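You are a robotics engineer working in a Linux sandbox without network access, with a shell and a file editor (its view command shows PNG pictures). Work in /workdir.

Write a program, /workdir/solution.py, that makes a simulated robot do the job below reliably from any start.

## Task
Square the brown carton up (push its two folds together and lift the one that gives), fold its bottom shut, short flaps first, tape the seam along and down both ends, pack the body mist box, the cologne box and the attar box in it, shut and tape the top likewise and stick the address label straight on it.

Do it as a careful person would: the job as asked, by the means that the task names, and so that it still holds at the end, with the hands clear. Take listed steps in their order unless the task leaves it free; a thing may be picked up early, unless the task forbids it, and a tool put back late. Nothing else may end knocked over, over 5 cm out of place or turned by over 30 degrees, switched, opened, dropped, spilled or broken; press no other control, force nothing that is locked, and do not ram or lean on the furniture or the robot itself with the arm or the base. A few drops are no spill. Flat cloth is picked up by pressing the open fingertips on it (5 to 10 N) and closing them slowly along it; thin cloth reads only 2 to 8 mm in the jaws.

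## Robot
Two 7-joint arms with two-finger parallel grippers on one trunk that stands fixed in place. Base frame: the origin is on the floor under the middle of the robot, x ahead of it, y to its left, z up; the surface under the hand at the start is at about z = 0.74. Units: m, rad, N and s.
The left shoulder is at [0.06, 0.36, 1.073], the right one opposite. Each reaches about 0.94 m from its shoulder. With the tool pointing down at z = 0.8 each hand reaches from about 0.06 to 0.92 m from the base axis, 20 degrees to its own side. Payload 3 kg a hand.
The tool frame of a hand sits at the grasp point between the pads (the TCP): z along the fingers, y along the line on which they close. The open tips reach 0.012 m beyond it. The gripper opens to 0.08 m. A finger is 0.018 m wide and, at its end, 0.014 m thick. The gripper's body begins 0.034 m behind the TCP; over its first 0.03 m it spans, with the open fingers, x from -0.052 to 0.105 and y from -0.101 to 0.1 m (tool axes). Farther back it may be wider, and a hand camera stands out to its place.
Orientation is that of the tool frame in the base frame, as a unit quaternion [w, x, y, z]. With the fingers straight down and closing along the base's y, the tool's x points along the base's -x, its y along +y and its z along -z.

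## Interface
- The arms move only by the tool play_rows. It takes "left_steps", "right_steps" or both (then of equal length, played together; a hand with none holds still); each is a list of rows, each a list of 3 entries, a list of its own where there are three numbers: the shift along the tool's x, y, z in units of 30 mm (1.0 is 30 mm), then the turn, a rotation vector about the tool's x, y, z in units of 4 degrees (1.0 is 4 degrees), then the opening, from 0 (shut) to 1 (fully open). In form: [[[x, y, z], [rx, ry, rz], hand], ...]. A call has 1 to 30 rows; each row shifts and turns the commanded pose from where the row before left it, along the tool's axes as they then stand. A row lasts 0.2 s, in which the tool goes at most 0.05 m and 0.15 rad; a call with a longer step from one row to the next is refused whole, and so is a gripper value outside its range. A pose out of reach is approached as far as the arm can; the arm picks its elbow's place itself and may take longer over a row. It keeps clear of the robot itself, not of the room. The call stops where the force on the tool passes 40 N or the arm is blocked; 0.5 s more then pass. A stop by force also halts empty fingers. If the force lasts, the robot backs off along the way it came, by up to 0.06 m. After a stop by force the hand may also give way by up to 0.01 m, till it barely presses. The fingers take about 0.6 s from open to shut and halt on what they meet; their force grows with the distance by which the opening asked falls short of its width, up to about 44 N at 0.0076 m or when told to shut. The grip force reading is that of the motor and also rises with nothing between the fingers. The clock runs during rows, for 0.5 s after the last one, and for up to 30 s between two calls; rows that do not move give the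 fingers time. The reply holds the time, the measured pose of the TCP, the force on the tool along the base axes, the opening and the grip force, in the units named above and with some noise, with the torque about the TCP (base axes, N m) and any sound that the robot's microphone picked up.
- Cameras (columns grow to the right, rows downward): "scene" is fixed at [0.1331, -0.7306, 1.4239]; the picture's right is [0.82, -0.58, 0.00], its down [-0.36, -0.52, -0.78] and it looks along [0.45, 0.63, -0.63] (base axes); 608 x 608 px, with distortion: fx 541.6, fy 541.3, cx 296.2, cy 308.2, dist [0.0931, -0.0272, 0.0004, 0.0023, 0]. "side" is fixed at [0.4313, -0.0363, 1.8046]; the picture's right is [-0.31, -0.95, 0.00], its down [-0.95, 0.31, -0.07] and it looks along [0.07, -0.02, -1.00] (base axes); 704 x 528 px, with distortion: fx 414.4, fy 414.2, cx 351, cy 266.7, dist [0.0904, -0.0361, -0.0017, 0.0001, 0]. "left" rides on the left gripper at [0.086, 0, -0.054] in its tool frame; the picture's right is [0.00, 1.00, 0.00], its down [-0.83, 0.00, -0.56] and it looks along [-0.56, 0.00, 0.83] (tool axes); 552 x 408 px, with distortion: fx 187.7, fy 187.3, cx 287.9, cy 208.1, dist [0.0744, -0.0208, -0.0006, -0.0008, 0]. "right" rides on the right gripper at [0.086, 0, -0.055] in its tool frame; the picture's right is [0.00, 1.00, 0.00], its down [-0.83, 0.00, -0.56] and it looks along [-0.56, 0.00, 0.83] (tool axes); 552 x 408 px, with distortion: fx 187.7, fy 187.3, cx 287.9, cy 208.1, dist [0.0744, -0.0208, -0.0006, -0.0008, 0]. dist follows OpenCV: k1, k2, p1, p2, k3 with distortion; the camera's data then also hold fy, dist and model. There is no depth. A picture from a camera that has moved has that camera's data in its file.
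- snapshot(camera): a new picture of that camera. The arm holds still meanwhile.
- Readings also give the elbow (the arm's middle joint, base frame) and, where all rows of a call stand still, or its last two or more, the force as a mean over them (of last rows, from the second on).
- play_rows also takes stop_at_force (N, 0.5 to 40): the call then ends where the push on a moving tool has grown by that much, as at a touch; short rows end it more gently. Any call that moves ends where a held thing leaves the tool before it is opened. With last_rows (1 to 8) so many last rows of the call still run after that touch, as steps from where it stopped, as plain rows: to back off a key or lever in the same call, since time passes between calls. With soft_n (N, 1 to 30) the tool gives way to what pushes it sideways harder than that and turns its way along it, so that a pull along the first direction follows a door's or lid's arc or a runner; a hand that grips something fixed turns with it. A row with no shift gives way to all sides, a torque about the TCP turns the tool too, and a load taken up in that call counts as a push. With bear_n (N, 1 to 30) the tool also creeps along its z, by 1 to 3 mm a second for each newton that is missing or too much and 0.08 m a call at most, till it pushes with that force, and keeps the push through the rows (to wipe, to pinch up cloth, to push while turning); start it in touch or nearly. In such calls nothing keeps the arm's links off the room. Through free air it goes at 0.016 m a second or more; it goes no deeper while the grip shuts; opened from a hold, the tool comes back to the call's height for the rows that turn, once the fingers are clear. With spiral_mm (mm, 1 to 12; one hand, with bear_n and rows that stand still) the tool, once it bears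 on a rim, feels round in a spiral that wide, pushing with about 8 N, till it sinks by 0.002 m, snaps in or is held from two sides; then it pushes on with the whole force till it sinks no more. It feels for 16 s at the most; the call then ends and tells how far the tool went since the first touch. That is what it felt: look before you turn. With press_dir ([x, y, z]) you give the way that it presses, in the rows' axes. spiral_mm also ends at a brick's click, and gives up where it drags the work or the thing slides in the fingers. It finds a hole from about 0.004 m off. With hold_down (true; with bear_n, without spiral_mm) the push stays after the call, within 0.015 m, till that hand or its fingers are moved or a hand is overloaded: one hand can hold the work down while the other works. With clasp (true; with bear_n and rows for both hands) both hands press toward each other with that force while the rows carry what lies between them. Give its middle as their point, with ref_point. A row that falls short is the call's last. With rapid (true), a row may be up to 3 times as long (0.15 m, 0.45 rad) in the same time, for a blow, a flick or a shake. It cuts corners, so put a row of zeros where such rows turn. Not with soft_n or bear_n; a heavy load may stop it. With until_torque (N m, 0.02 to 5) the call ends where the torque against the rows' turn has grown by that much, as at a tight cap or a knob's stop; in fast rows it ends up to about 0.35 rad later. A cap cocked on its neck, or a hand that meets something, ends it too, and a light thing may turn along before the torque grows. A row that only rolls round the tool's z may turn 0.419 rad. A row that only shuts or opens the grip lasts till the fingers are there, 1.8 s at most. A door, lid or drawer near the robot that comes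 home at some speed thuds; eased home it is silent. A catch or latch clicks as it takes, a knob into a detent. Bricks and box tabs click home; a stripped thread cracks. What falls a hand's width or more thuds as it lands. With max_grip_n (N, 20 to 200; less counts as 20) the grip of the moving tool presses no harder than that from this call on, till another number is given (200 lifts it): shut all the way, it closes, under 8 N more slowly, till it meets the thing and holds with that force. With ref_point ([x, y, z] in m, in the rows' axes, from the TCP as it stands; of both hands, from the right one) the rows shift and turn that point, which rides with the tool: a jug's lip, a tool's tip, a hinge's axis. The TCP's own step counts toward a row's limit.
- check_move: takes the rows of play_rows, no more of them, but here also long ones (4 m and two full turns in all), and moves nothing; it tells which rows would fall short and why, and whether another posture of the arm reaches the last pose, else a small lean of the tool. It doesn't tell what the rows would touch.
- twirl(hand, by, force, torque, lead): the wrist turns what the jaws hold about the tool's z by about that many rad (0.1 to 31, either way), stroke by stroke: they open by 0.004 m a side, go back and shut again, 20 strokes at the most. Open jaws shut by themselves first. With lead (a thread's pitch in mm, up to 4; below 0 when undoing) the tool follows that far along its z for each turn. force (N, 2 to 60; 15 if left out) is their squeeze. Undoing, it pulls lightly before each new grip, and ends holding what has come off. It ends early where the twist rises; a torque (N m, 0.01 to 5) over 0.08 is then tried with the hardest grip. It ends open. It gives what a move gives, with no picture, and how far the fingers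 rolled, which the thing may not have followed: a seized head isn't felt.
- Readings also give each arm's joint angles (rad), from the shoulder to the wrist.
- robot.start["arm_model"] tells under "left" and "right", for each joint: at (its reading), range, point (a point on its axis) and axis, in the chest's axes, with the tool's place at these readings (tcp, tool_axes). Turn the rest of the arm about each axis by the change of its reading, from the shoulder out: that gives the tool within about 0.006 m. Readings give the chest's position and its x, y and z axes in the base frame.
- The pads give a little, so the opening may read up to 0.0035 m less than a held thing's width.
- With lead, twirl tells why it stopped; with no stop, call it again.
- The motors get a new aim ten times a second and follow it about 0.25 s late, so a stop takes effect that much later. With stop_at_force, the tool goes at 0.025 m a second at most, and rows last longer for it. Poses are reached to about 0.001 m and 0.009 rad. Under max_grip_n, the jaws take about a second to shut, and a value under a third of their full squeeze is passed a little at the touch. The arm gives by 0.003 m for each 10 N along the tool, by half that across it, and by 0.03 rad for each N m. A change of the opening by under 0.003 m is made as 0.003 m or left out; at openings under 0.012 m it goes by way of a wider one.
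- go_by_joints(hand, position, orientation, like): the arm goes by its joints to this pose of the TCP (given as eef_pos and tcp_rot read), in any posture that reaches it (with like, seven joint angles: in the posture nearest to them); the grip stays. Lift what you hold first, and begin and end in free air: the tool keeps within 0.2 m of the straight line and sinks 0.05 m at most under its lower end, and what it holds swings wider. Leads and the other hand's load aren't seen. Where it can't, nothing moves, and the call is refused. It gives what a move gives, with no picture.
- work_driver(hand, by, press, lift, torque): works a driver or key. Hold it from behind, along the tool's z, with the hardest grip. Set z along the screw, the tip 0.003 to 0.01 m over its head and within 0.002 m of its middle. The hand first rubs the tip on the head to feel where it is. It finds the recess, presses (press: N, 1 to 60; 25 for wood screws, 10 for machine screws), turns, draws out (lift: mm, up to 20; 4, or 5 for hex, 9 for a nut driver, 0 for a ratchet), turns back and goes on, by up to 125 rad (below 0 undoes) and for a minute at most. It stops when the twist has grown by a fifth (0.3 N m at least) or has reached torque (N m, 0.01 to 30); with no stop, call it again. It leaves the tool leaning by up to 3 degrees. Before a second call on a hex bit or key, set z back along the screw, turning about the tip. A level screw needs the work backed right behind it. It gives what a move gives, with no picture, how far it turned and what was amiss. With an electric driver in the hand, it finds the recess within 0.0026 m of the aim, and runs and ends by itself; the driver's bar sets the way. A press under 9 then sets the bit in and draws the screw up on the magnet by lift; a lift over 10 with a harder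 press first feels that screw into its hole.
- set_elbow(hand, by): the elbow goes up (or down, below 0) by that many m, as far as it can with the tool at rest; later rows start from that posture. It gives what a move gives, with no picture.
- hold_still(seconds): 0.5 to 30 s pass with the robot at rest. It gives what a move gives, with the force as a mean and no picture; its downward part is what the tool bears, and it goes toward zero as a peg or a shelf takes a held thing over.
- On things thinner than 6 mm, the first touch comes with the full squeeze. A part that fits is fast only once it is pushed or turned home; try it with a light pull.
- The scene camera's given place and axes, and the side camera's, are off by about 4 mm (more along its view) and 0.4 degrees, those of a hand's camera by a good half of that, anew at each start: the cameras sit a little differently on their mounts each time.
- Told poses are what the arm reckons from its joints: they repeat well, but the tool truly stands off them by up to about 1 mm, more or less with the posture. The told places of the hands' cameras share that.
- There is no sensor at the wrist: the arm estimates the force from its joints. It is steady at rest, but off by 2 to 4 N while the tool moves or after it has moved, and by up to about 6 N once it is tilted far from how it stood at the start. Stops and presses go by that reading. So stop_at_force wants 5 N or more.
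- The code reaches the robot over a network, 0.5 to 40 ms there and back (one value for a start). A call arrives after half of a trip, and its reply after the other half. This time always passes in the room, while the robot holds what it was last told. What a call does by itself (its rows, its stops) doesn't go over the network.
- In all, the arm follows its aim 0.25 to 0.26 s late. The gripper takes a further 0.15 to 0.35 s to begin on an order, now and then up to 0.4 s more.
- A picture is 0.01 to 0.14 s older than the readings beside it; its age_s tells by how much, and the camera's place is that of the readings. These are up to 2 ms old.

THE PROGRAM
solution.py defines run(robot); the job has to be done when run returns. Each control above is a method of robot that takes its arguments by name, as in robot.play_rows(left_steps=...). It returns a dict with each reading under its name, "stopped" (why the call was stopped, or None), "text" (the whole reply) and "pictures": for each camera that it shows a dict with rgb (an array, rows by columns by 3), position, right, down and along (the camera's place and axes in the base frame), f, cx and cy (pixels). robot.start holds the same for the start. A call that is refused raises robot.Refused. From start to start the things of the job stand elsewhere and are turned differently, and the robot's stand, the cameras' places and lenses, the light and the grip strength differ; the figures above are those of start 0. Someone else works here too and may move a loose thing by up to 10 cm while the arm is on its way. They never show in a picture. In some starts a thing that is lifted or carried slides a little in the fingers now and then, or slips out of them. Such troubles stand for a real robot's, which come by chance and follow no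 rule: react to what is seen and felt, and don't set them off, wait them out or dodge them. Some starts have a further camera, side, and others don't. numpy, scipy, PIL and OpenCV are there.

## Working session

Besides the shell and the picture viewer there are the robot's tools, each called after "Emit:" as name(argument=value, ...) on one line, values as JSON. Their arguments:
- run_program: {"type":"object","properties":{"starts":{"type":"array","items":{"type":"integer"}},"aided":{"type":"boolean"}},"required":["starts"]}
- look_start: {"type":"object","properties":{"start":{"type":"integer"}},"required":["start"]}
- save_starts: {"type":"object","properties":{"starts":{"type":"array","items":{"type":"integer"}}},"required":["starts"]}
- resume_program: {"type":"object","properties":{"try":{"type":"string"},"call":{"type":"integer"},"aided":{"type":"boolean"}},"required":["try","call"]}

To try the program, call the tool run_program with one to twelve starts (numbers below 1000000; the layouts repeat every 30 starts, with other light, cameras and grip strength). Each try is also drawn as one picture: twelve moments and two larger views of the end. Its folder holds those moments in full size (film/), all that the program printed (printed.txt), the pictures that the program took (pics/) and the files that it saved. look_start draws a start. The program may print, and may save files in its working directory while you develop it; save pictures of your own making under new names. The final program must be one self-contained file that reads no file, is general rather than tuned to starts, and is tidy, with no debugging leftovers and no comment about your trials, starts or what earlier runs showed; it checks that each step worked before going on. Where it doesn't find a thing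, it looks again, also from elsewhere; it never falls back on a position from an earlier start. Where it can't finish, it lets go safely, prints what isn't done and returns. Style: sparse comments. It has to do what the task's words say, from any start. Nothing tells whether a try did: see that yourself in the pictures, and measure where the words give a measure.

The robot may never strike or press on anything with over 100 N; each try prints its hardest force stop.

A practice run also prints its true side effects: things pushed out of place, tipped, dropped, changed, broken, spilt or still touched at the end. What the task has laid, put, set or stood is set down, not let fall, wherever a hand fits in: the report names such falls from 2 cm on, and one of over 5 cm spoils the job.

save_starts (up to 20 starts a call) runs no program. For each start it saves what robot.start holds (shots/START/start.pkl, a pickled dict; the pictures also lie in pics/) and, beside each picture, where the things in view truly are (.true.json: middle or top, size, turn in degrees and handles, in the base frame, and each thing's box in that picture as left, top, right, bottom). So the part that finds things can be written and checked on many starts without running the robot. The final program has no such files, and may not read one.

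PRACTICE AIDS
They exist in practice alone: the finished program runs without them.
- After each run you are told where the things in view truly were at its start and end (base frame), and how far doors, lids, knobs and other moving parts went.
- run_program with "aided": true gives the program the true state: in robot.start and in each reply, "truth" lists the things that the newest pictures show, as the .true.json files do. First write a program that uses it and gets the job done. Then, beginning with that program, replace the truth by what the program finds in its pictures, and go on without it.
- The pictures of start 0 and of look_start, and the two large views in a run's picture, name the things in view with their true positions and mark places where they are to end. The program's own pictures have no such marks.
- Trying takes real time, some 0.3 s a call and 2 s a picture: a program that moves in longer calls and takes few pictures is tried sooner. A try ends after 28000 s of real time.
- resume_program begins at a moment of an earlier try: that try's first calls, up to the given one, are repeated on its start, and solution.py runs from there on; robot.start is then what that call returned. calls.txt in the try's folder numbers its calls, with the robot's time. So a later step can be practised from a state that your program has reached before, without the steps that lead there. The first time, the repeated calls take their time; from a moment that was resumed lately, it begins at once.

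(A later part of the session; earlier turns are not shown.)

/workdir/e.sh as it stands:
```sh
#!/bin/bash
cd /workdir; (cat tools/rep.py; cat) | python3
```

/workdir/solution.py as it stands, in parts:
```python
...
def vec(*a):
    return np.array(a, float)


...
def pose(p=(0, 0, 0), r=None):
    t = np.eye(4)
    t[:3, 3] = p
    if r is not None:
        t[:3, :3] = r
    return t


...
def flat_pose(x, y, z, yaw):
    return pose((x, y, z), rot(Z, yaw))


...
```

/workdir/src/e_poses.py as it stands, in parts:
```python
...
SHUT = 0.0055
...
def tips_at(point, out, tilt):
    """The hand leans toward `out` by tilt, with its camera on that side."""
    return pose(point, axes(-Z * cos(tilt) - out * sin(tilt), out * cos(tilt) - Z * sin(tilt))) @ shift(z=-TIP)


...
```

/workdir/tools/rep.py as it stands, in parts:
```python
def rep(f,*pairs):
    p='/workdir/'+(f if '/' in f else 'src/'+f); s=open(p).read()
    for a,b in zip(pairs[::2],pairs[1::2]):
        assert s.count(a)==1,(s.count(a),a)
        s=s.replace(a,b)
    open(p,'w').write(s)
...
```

View /workdir/tmp/a.png

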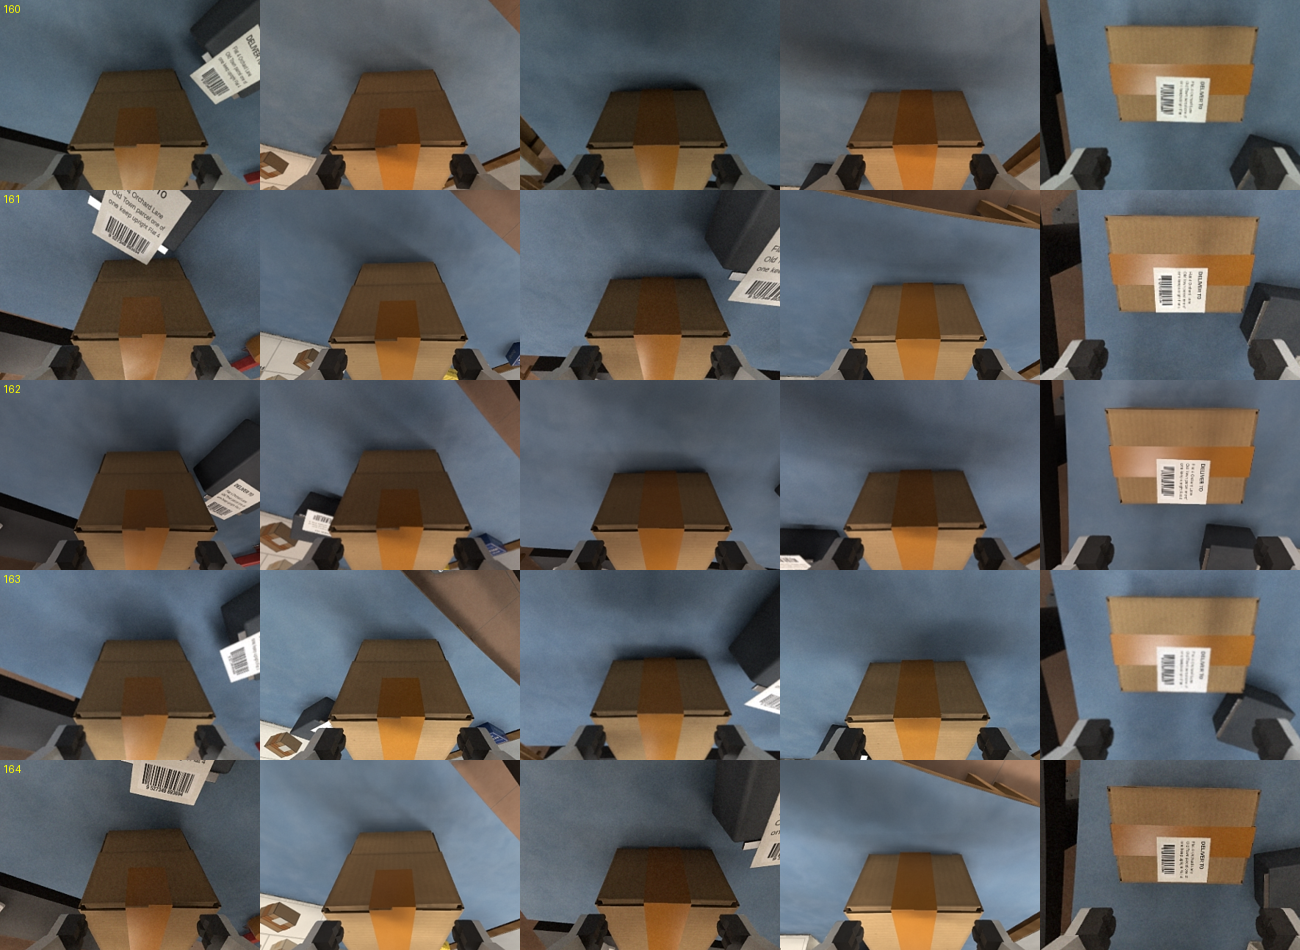

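View /workdir/tmp/b.png

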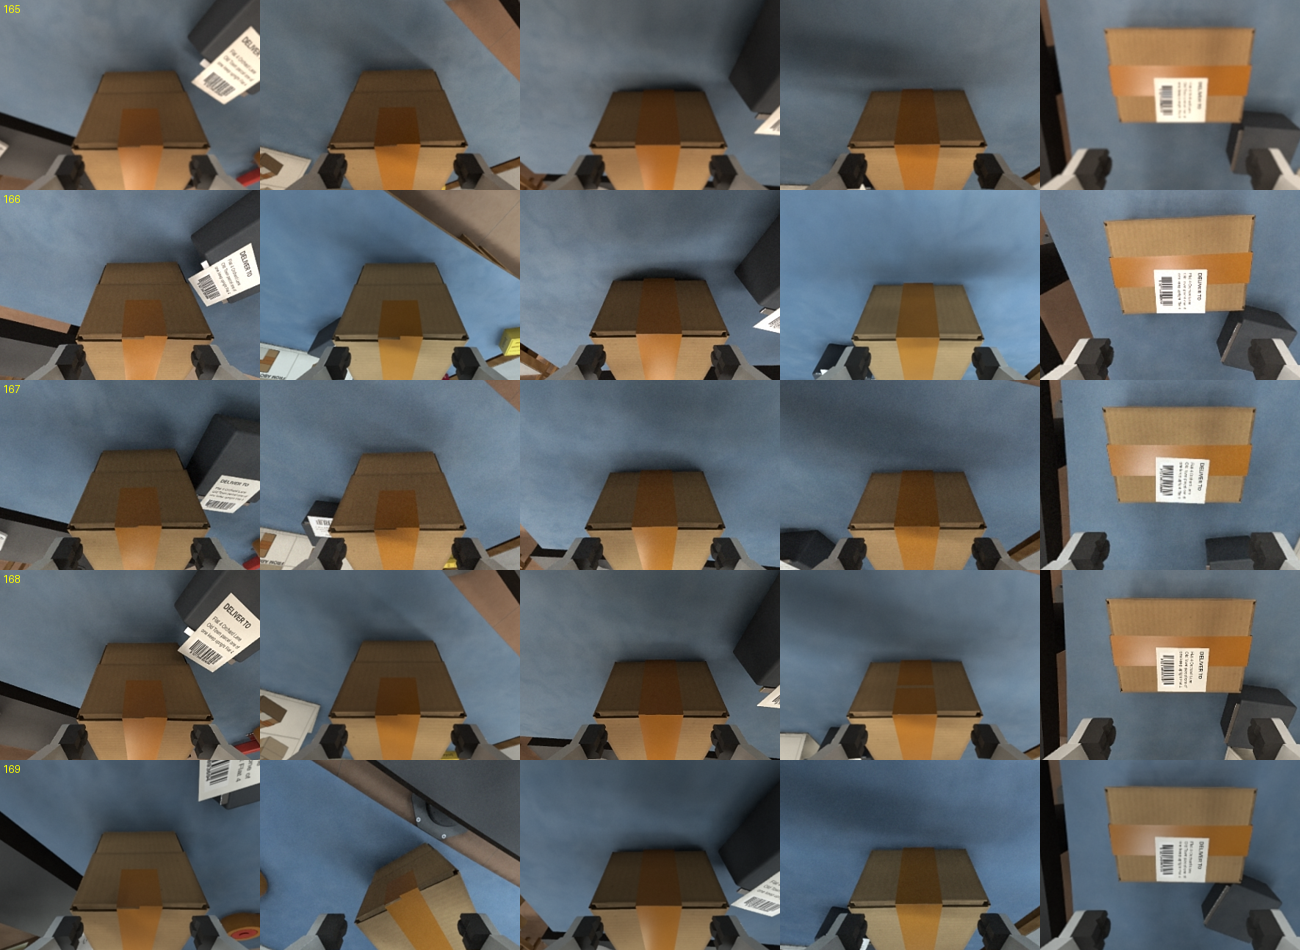

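```bash
cd /workdir; ls runs/091_start162; ls src; ls tools
```

```text
11-- run 006_start12 call 15: boxes parked, carton flat (0.358,-0.123,yaw-92.3), gun (0.492,-0.5,yaw-6)
12:- leaflet is LOOSE (0.42 wide, .193 deep, .265 high, leans back). Leaflet shows tape legs ~5 cm down both ends, label on top on one long flap, mid-length, overlapping seam ~1 cm.
13-- gun (truth frame, mm): handle y=-17.5 (22 wide, x -153..-25, z 14..44), roll centre (36.5,7.5) r55 (red hub r37), top z 55-58, roller centre (141.5,-50.5) r12, blade tip = roller+(-11.3,24.5). Tape tail roller->blade on +y side; travel is toward -y_gun; blade touches when surface normal phi>=51deg in gun frame.
14-## PLAN
15-1 park boxes; push folds (finger corners), lift in air, roll 90 about diagonal -> stands bottom-up on top flaps, seam dir s=(-.57,-.82); overbend ~135, measure, repeat
--
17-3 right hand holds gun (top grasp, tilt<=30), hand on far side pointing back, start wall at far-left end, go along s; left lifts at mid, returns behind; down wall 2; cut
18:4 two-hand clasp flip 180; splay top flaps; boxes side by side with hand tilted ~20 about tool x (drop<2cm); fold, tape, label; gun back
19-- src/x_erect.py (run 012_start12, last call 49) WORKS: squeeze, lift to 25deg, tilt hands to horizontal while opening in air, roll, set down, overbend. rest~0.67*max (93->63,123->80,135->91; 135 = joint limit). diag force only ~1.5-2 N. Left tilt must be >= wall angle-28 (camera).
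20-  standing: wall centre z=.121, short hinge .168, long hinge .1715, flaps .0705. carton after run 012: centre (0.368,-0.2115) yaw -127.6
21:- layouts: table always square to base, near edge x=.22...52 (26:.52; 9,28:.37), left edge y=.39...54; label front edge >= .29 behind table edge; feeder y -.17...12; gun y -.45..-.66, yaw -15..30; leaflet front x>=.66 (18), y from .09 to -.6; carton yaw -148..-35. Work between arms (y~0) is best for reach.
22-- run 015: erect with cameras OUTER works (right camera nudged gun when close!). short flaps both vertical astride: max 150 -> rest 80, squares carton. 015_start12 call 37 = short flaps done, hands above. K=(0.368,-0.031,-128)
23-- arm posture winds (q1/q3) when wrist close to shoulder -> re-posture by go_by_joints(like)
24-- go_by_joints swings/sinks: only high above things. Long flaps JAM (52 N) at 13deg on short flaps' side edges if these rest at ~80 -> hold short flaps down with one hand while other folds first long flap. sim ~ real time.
--
--
49-- run 043 (12 starts, STRICT; 17k tokens!): boxes get MOVED 5-9 cm between hover and descent (20,25,14), boxes slip (22,24,4), erect failed to lift (28,29,7), 21 survey failed, 23 reach at put gun
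50:- after 043: rewrote take/put/let_go (low look + feel), checks is_taped/is_packed/is_labelled (holds_label is a STUB), right fold corner z 6.8 mm (>=10 mm slid off). A call ENDS at a row out of reach by ~2 cm. Bottom tapes perfect (60 mm legs); TOP taping hears 'snap' where roller crosses end of bottom leg (guess). tools/evals.py runs (survey eval), tools/slides.py runs. dev: _FAILS=n max failures
51-## after 047
52-- tape: legs at -45 (crossing -51 on the top switches to bottom track => snap). rip = feedback; tare lag after hops.
53-- links(): forearm offset model, GIRTH .118. dry.py on all layouts takes >10 min: run in background to tmp/dry.txt, ./ds.sh summarises. tools/stands.py lists stands.
calls.txt
film
film.png
pics
printed.txt
solution.py
a_base.py
b_kin.py
c_arms.py
dev.py
e_poses.py
f_cam.py
g_looks.py
h_scene.py
i_keys.py
j_job.py
drift.py
dry.py
dryg.py
ends.py
evalg.py
evals.py
evalv.py
gunev.py
layouts.py
lib.py
maps.py
mont.py
packed.py
parkmap.py
parks.py
plan.py
rep.py
roll.py
roll2.py
seq.py
sigs.py
sing.py
slides.py
stands.py
stubs.py
truth.py
wind.py
wrap.py
```

```bash
cd /workdir && cat src/*label*.py
```

```text
cat: 'src/*label*.py': No such file or directory
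```

```bash
cd /workdir && grep -n -i "label" solution.py | head -60
```

```text
1:"""Squares up, tapes, packs and labels a carton with two arms, by what the two hand cameras see."""
436:LABEL = vec(0.038, 0.04, 0)
447:LABEL_GRIP = pose((0.032, -0.031, FEEDER), axes((-cos(38), 0, -sin(38)), -Y))
590:def labelling(height, back=0.0):
600:ON_LABEL = tips_at(vec(0, 0.013, SHUT + 0.004), -Y, 25)
601:LABEL_HELD = inv(pose(r=axes(-X, -Y))) @ turn(X, -8) @ turn(Y, -9) @ flat_pose(-0.033, 0.033, 0, -3.5)
602:LABEL_PLACE = flat_pose(0, 0.033, SHUT, 90)
880:    "label": ([("white", 0.5, FEEDER, patch(-0.038, 0.038, -0.04, 0.04)),
883:              range(-270, 90, 6), "white", rectangle(LABEL, FEEDER)[None]),
894:        "feeder": [(shift(0, 0.043, FEEDER / 2), (0.06, 0.059, FEEDER / 2)), (shift(z=FEEDER), LABEL + 0.002)],
931:        parts, count = ndimage.label(bare)
941:        allowed = (XS[:, None] > self.near) & (YS < self.left) & (self.top | (name in ("label", "leaflet")))
955:        if name == "label":
1050:    def see_label(self, frame):
1051:        """Looks down on the carton. How the label lies in the given frame, or None if it is not there."""
1053:        if share([picture], "white", apply(frame, grid(*np.outer(LABEL, np.linspace(-0.8, 0.8, 7))))).mean() < 0.4:
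1055:        sighting = picture, "white", lambda x, y, yaw: apply(frame @ flat_pose(x, y, 0, yaw), [rectangle(LABEL, 0)])
1272:LABELLING = pair_keys(0.03, (ON_LABEL, labelling(0)), (ON_LABEL, labelling(0, 0.04)))
1281:          "top": (UPRIGHT, range(-200, -111, 8), SHUTTING + LABELLING + CARRYING, carton_shape(UPRIGHT))}
1411:                ("sticking the label on", self.stick_label)]
1461:        scene.survey([GUN, "label", "leaflet", "flat carton", *BOXES])
1473:        """How well the stage can be worked with the carton in each frame, and the gun and the label be taken."""
1482:            at_label = moved(scene.places["label"] @ vec(shift(0.05), pose()) @ LABEL_GRIP, hand_shape(0.04))
1483:            scores.append([clearance(at_label, carton_blocks(t, SPLAYED)[:1]) / 0.02 for t in frames])
2017:    # ------------------------------------------------------------ the label
2019:    def take_label(self):
2020:        """Pinches the label's corner from the side, or aslant if it is too far off. Returns how it is held."""
2022:        place = self.hover("label", lambda at: {R: at @ pose((0.02, -0.03, FEEDER + 0.13), axes(-Z, -Y))})
2023:        slants = [(yaw, place @ turn(Z, yaw, LABEL_GRIP[:3, 3])) for yaw in range(0, -41, -8)]
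2024:        margins = arms.chains[R].postures([t @ shift(0.05) @ LABEL_GRIP for _, t in slants])[1]
2026:        arms.reach(right=place @ shift(0.05) @ LABEL_GRIP, grip=0.04, level=TABLE + 0.22)
2027:        arms.move(right=place @ LABEL_GRIP, speed=0.04, rest=1)
2028:        arms.move(right=above(place @ LABEL_GRIP, 0.006), speed=0.006, grip=0, max_grip_n=20, rest=3)
2029:        peeling = [place @ shift(x, -0.002, z) @ LABEL_GRIP for x, z in ((0, 0.012), (0.003, 0.03), (0.008, 0.1))]
2031:        return turn(Y, -yaw) @ LABEL_HELD
2033:    def stick_label(self):
2037:        if scene.see_label(scene.carton @ LABEL_PLACE) is None:
2039:            self.lay_label(self.take_label())
2040:        lie = scene.see_label(scene.carton @ LABEL_PLACE)
2041:        need(lie is not None and abs(yaw_of(lie)) < 8, "the label does not lie straight on the carton")
2044:    def lay_label(self, held):
2045:        """The right hand lays the label's free edge on, the left presses that down and then the rest."""
2047:        arms.reach(right=carton @ labelling(0.03) @ LABEL_HELD @ inv(held), level=TABLE + 0.22)
2048:        slide = scene.see_label(arms.measured(R) @ held)
2049:        need(slide is not None, "the label is not in the fingers")
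2050:        mend = LABEL_HELD @ inv(held if alike(slide, pose(), 0.006, 4) else held @ slide)
2051:        arms.travel(carton @ shift(y=-0.02, z=0.09) @ ON_LABEL, carton @ labelling(0.03) @ mend)
2052:        arms.move(right=carton @ labelling(0.0005) @ mend, speed=0.03, rest=2)
2053:        arms.move(above(carton @ ON_LABEL, 0.01), grip=0.03, speed=0.08)
2054:        arms.press({L: above(carton @ ON_LABEL, 0.004)}, {L: -Z}, 5, 0.0004, first=0.003)
2055:        arms.move(right=carton @ labelling(0.004) @ mend, grip=0.008, rest=5)
2056:        arms.move(right=[carton @ labelling(0.002, back) @ mend for back in (0.012, 0.04)], speed=0.025)
2057:        arms.move(above(arms.aim[L], 0.02), carton @ labelling(0.05, 0.06), speed=0.06, grip=0.04)
2059:            over = carton @ shift(y=across, z=0.004) @ ON_LABEL
```

View /workdir/runs/091_start162/film.png

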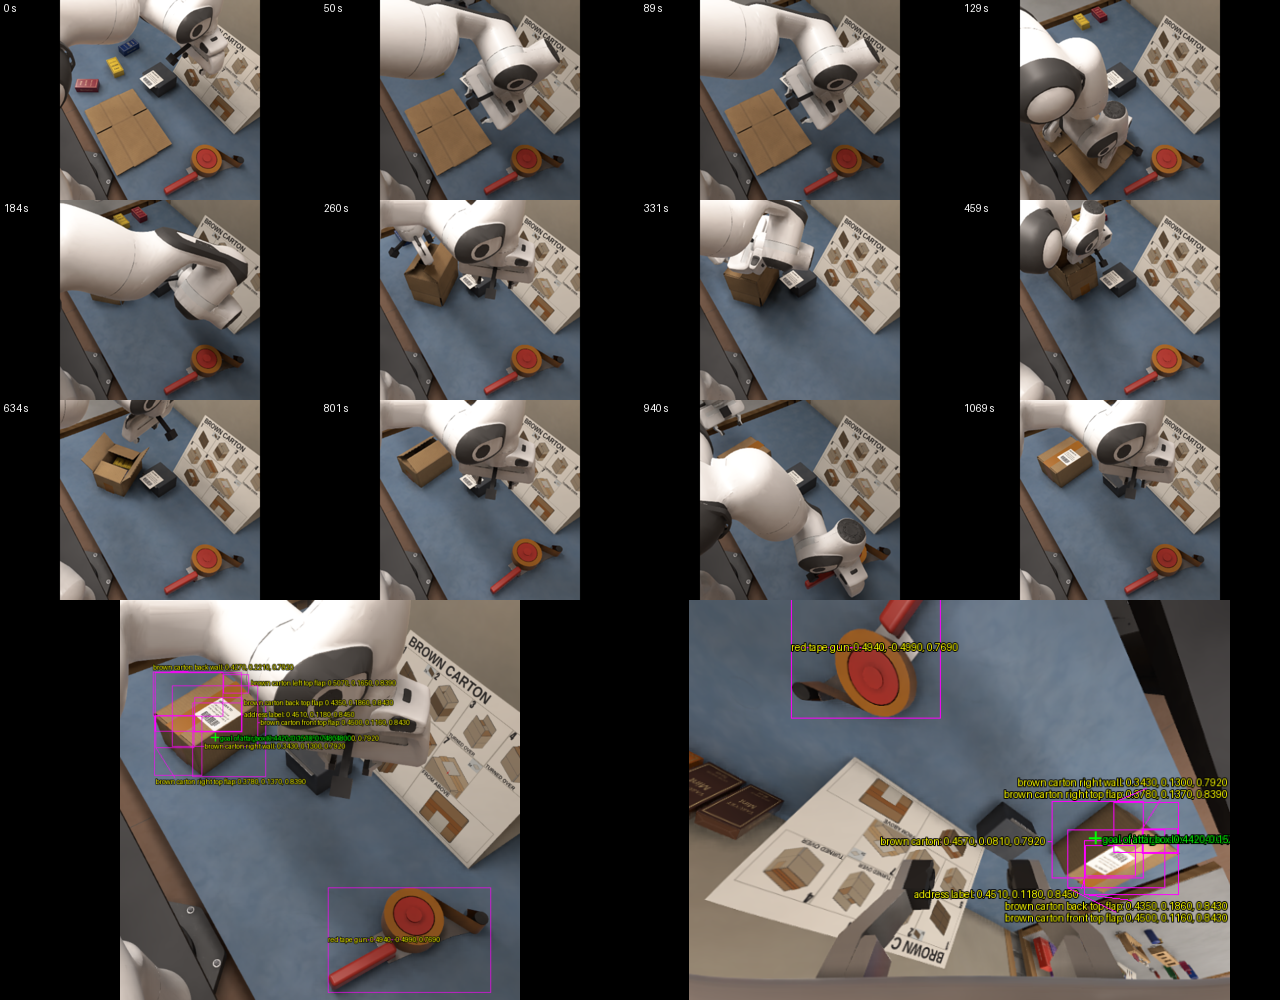

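```bash
cd /workdir && sed -n 585,603p solution.py && sed -n 2030,2074p solution.py && cat > tmp/lab.py <<'E'
import glob,sys,json
from PIL import Image, ImageDraw
R=sorted(glob.glob(sys.argv[2]))
W,H=330,300
im=Image.new('RGB',(W*4,H*((len(R)+3)//4)))
for j,r in enumerate(R):
    f=[f for f in sorted(glob.glob(r+'/pics/*.png'),key=lambda f:int(f.split('/')[-1].split('_')[0])) if 'left' in f or 'right' in f][-1]
    p=Image.open(f).convert('RGB')
    import numpy as np
    from scipy import ndimage
    a=np.array(p).astype(float); m=(a.min(2)>150); m[:100]=0; m[270:]=0; m[:,:200]=0; m[:,380:]=0
    m=ndimage.binary_closing(m,iterations=4); l,n=ndimage.label(m); k=np.argmax(np.bincount(l.ravel())[1:])+1
    cy,cx=ndimage.center_of_mass(l==k)
    im.paste(p.crop((int(cx-55),int(cy-55),int(cx+55),int(cy+45))).resize((W,H),Image.BICUBIC),((j%4)*W,(j//4)*H))
    ImageDraw.Draw(im).text(((j%4)*W+3,(j//4)*H+3),r[-3:],fill='yellow')
im.save(sys.argv[1])
E
python3 tmp/lab.py tmp/c.png 'runs/091_start16*'
```

```text
    corner = min(rectangle(BOX, 0), key=lambda c: apply(box, c)[2])
    low, hand = apply(box, corner), box @ box_grip()
    return shift(along + corner[1] - low[0], -0.028 - hand[1, 3], TABLE - UPRIGHT + floor - low[2]) @ hand


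def labelling(height, back=0.0):
    return pose((0.031, -0.005, SHUT + height), axes((0, -cos(18), -sin(18)), X)) @ shift(z=-0.07 - back)


FOLD_LINE = shift(z=-0.0455) @ turn(Z, 38) @ turn(X, -90)
OVERBEND = 134
ON_SHORT_FLAPS = pose((0, -0.035, 0.0075), axes(-Z, -Y))
OVER_NEAR_FLAP = shift(0, -0.04, 0.092) @ ON_SHORT_FLAPS
ON_SEAM = pose((0.03, 0, SHUT + 0.0017), axes(-Z, X - Y)) @ turn(Y, -11) @ shift(z=-TIP)
BESIDE_SEAM = tips_at(vec(0, -0.053, SHUT + 0.005), -Y, 36)
ON_LABEL = tips_at(vec(0, 0.013, SHUT + 0.004), -Y, 25)
LABEL_HELD = inv(pose(r=axes(-X, -Y))) @ turn(X, -8) @ turn(Y, -9) @ flat_pose(-0.033, 0.033, 0, -3.5)
LABEL_PLACE = flat_pose(0, 0.033, SHUT, 90)
BOX_PLACES = box_in(0.063, -18, 21, 0.008), box_in(-0.063, 18, 21, 0.008), box_in(0, 0, 25, 0.007)
        arms.move(right=peeling, speed=0.03)
        return turn(Y, -yaw) @ LABEL_HELD

    def stick_label(self):
        arms, scene = self.arms, self.scene
        scene.measure_carton()
        arms.rest(*HANDS)
        if scene.see_label(scene.carton @ LABEL_PLACE) is None:
            arms.rest(L)
            self.lay_label(self.take_label())
        lie = scene.see_label(scene.carton @ LABEL_PLACE)
        need(lie is not None and abs(yaw_of(lie)) < 8, "the label does not lie straight on the carton")
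        arms.rest(*HANDS)

    def lay_label(self, held):
        """The right hand lays the label's free edge on, the left presses that down and then the rest."""
        arms, scene, carton = self.arms, self.scene, self.scene.carton
        arms.reach(right=carton @ labelling(0.03) @ LABEL_HELD @ inv(held), level=TABLE + 0.22)
        slide = scene.see_label(arms.measured(R) @ held)
        need(slide is not None, "the label is not in the fingers")
        mend = LABEL_HELD @ inv(held if alike(slide, pose(), 0.006, 4) else held @ slide)
        arms.travel(carton @ shift(y=-0.02, z=0.09) @ ON_LABEL, carton @ labelling(0.03) @ mend)
        arms.move(right=carton @ labelling(0.0005) @ mend, speed=0.03, rest=2)
        arms.move(above(carton @ ON_LABEL, 0.01), grip=0.03, speed=0.08)
        arms.press({L: above(carton @ ON_LABEL, 0.004)}, {L: -Z}, 5, 0.0004, first=0.003)
        arms.move(right=carton @ labelling(0.004) @ mend, grip=0.008, rest=5)
        arms.move(right=[carton @ labelling(0.002, back) @ mend for back in (0.012, 0.04)], speed=0.025)
        arms.move(above(arms.aim[L], 0.02), carton @ labelling(0.05, 0.06), speed=0.06, grip=0.04)
        for across in 0.022, 0.044, -0.004:
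            over = carton @ shift(y=across, z=0.004) @ ON_LABEL
            arms.move(above(over, 0.01), speed=0.06)
            arms.press({L: over}, {L: -Z}, 8, 0.0004, first=0.003)
            arms.move(above(over, 0.01), speed=0.06)
        arms.rest(*HANDS)


def run(robot):
    job = Job(robot)
    steps = job.steps()
    for k, (_, step) in enumerate(steps):
        try:
            job.attempt(step)
        except (Failed, robot.Refused) as trouble:
            print(f"Stopped: {trouble}. Not done: " + "; ".join(name for name, _ in steps[k:]) + ".")
            return
```

View /workdir/tmp/c.png

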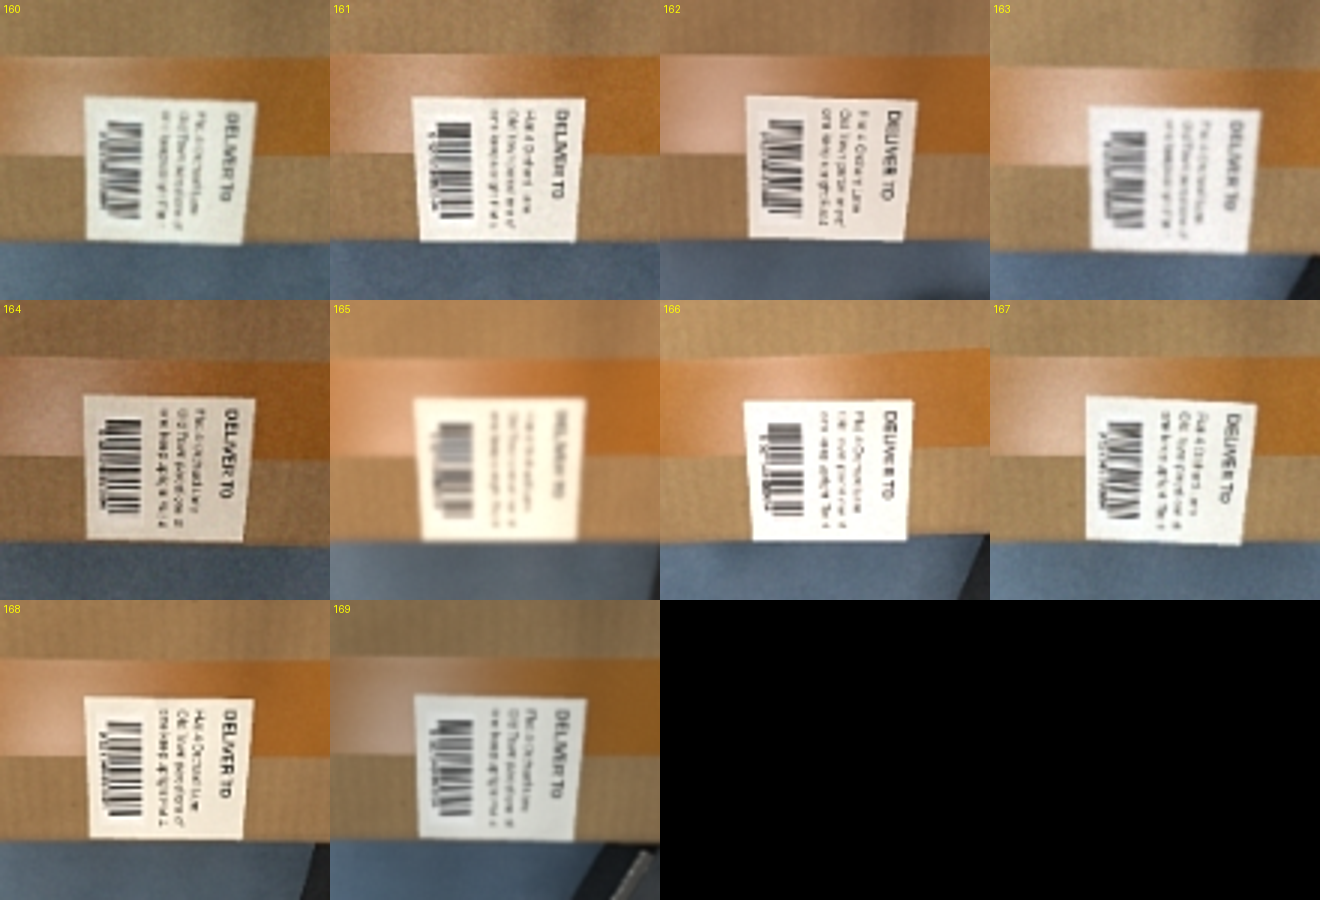

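```bash
cd /workdir && ./e.sh <<'E'
rep('e_poses.py','pose((0.031, -0.005, SHUT + height)','pose((0.031, -0.008, SHUT + height)')
rep('e_poses.py','tips_at(vec(0, 0.013, SHUT + 0.004), -Y, 25)','tips_at(vec(0, 0.01, SHUT + 0.004), -Y, 25)')
rep('e_poses.py','LABEL_PLACE = flat_pose(0, 0.033, SHUT, 90)','LABEL_PLACE = flat_pose(0, 0.03, SHUT, 90)')
E
cat src/[a-w]_*.py > solution.py; diff <(cat bak/src_091/[a-w]_*.py) solution.py; python3 -c "import solution"
```

```text
591c591
<     return pose((0.031, -0.005, SHUT + height), axes((0, -cos(18), -sin(18)), X)) @ shift(z=-0.07 - back)
---
>     return pose((0.031, -0.008, SHUT + height), axes((0, -cos(18), -sin(18)), X)) @ shift(z=-0.07 - back)
600c600
< ON_LABEL = tips_at(vec(0, 0.013, SHUT + 0.004), -Y, 25)
---
> ON_LABEL = tips_at(vec(0, 0.01, SHUT + 0.004), -Y, 25)
602c602
< LABEL_PLACE = flat_pose(0, 0.033, SHUT, 90)
---
> LABEL_PLACE = flat_pose(0, 0.03, SHUT, 90)
```

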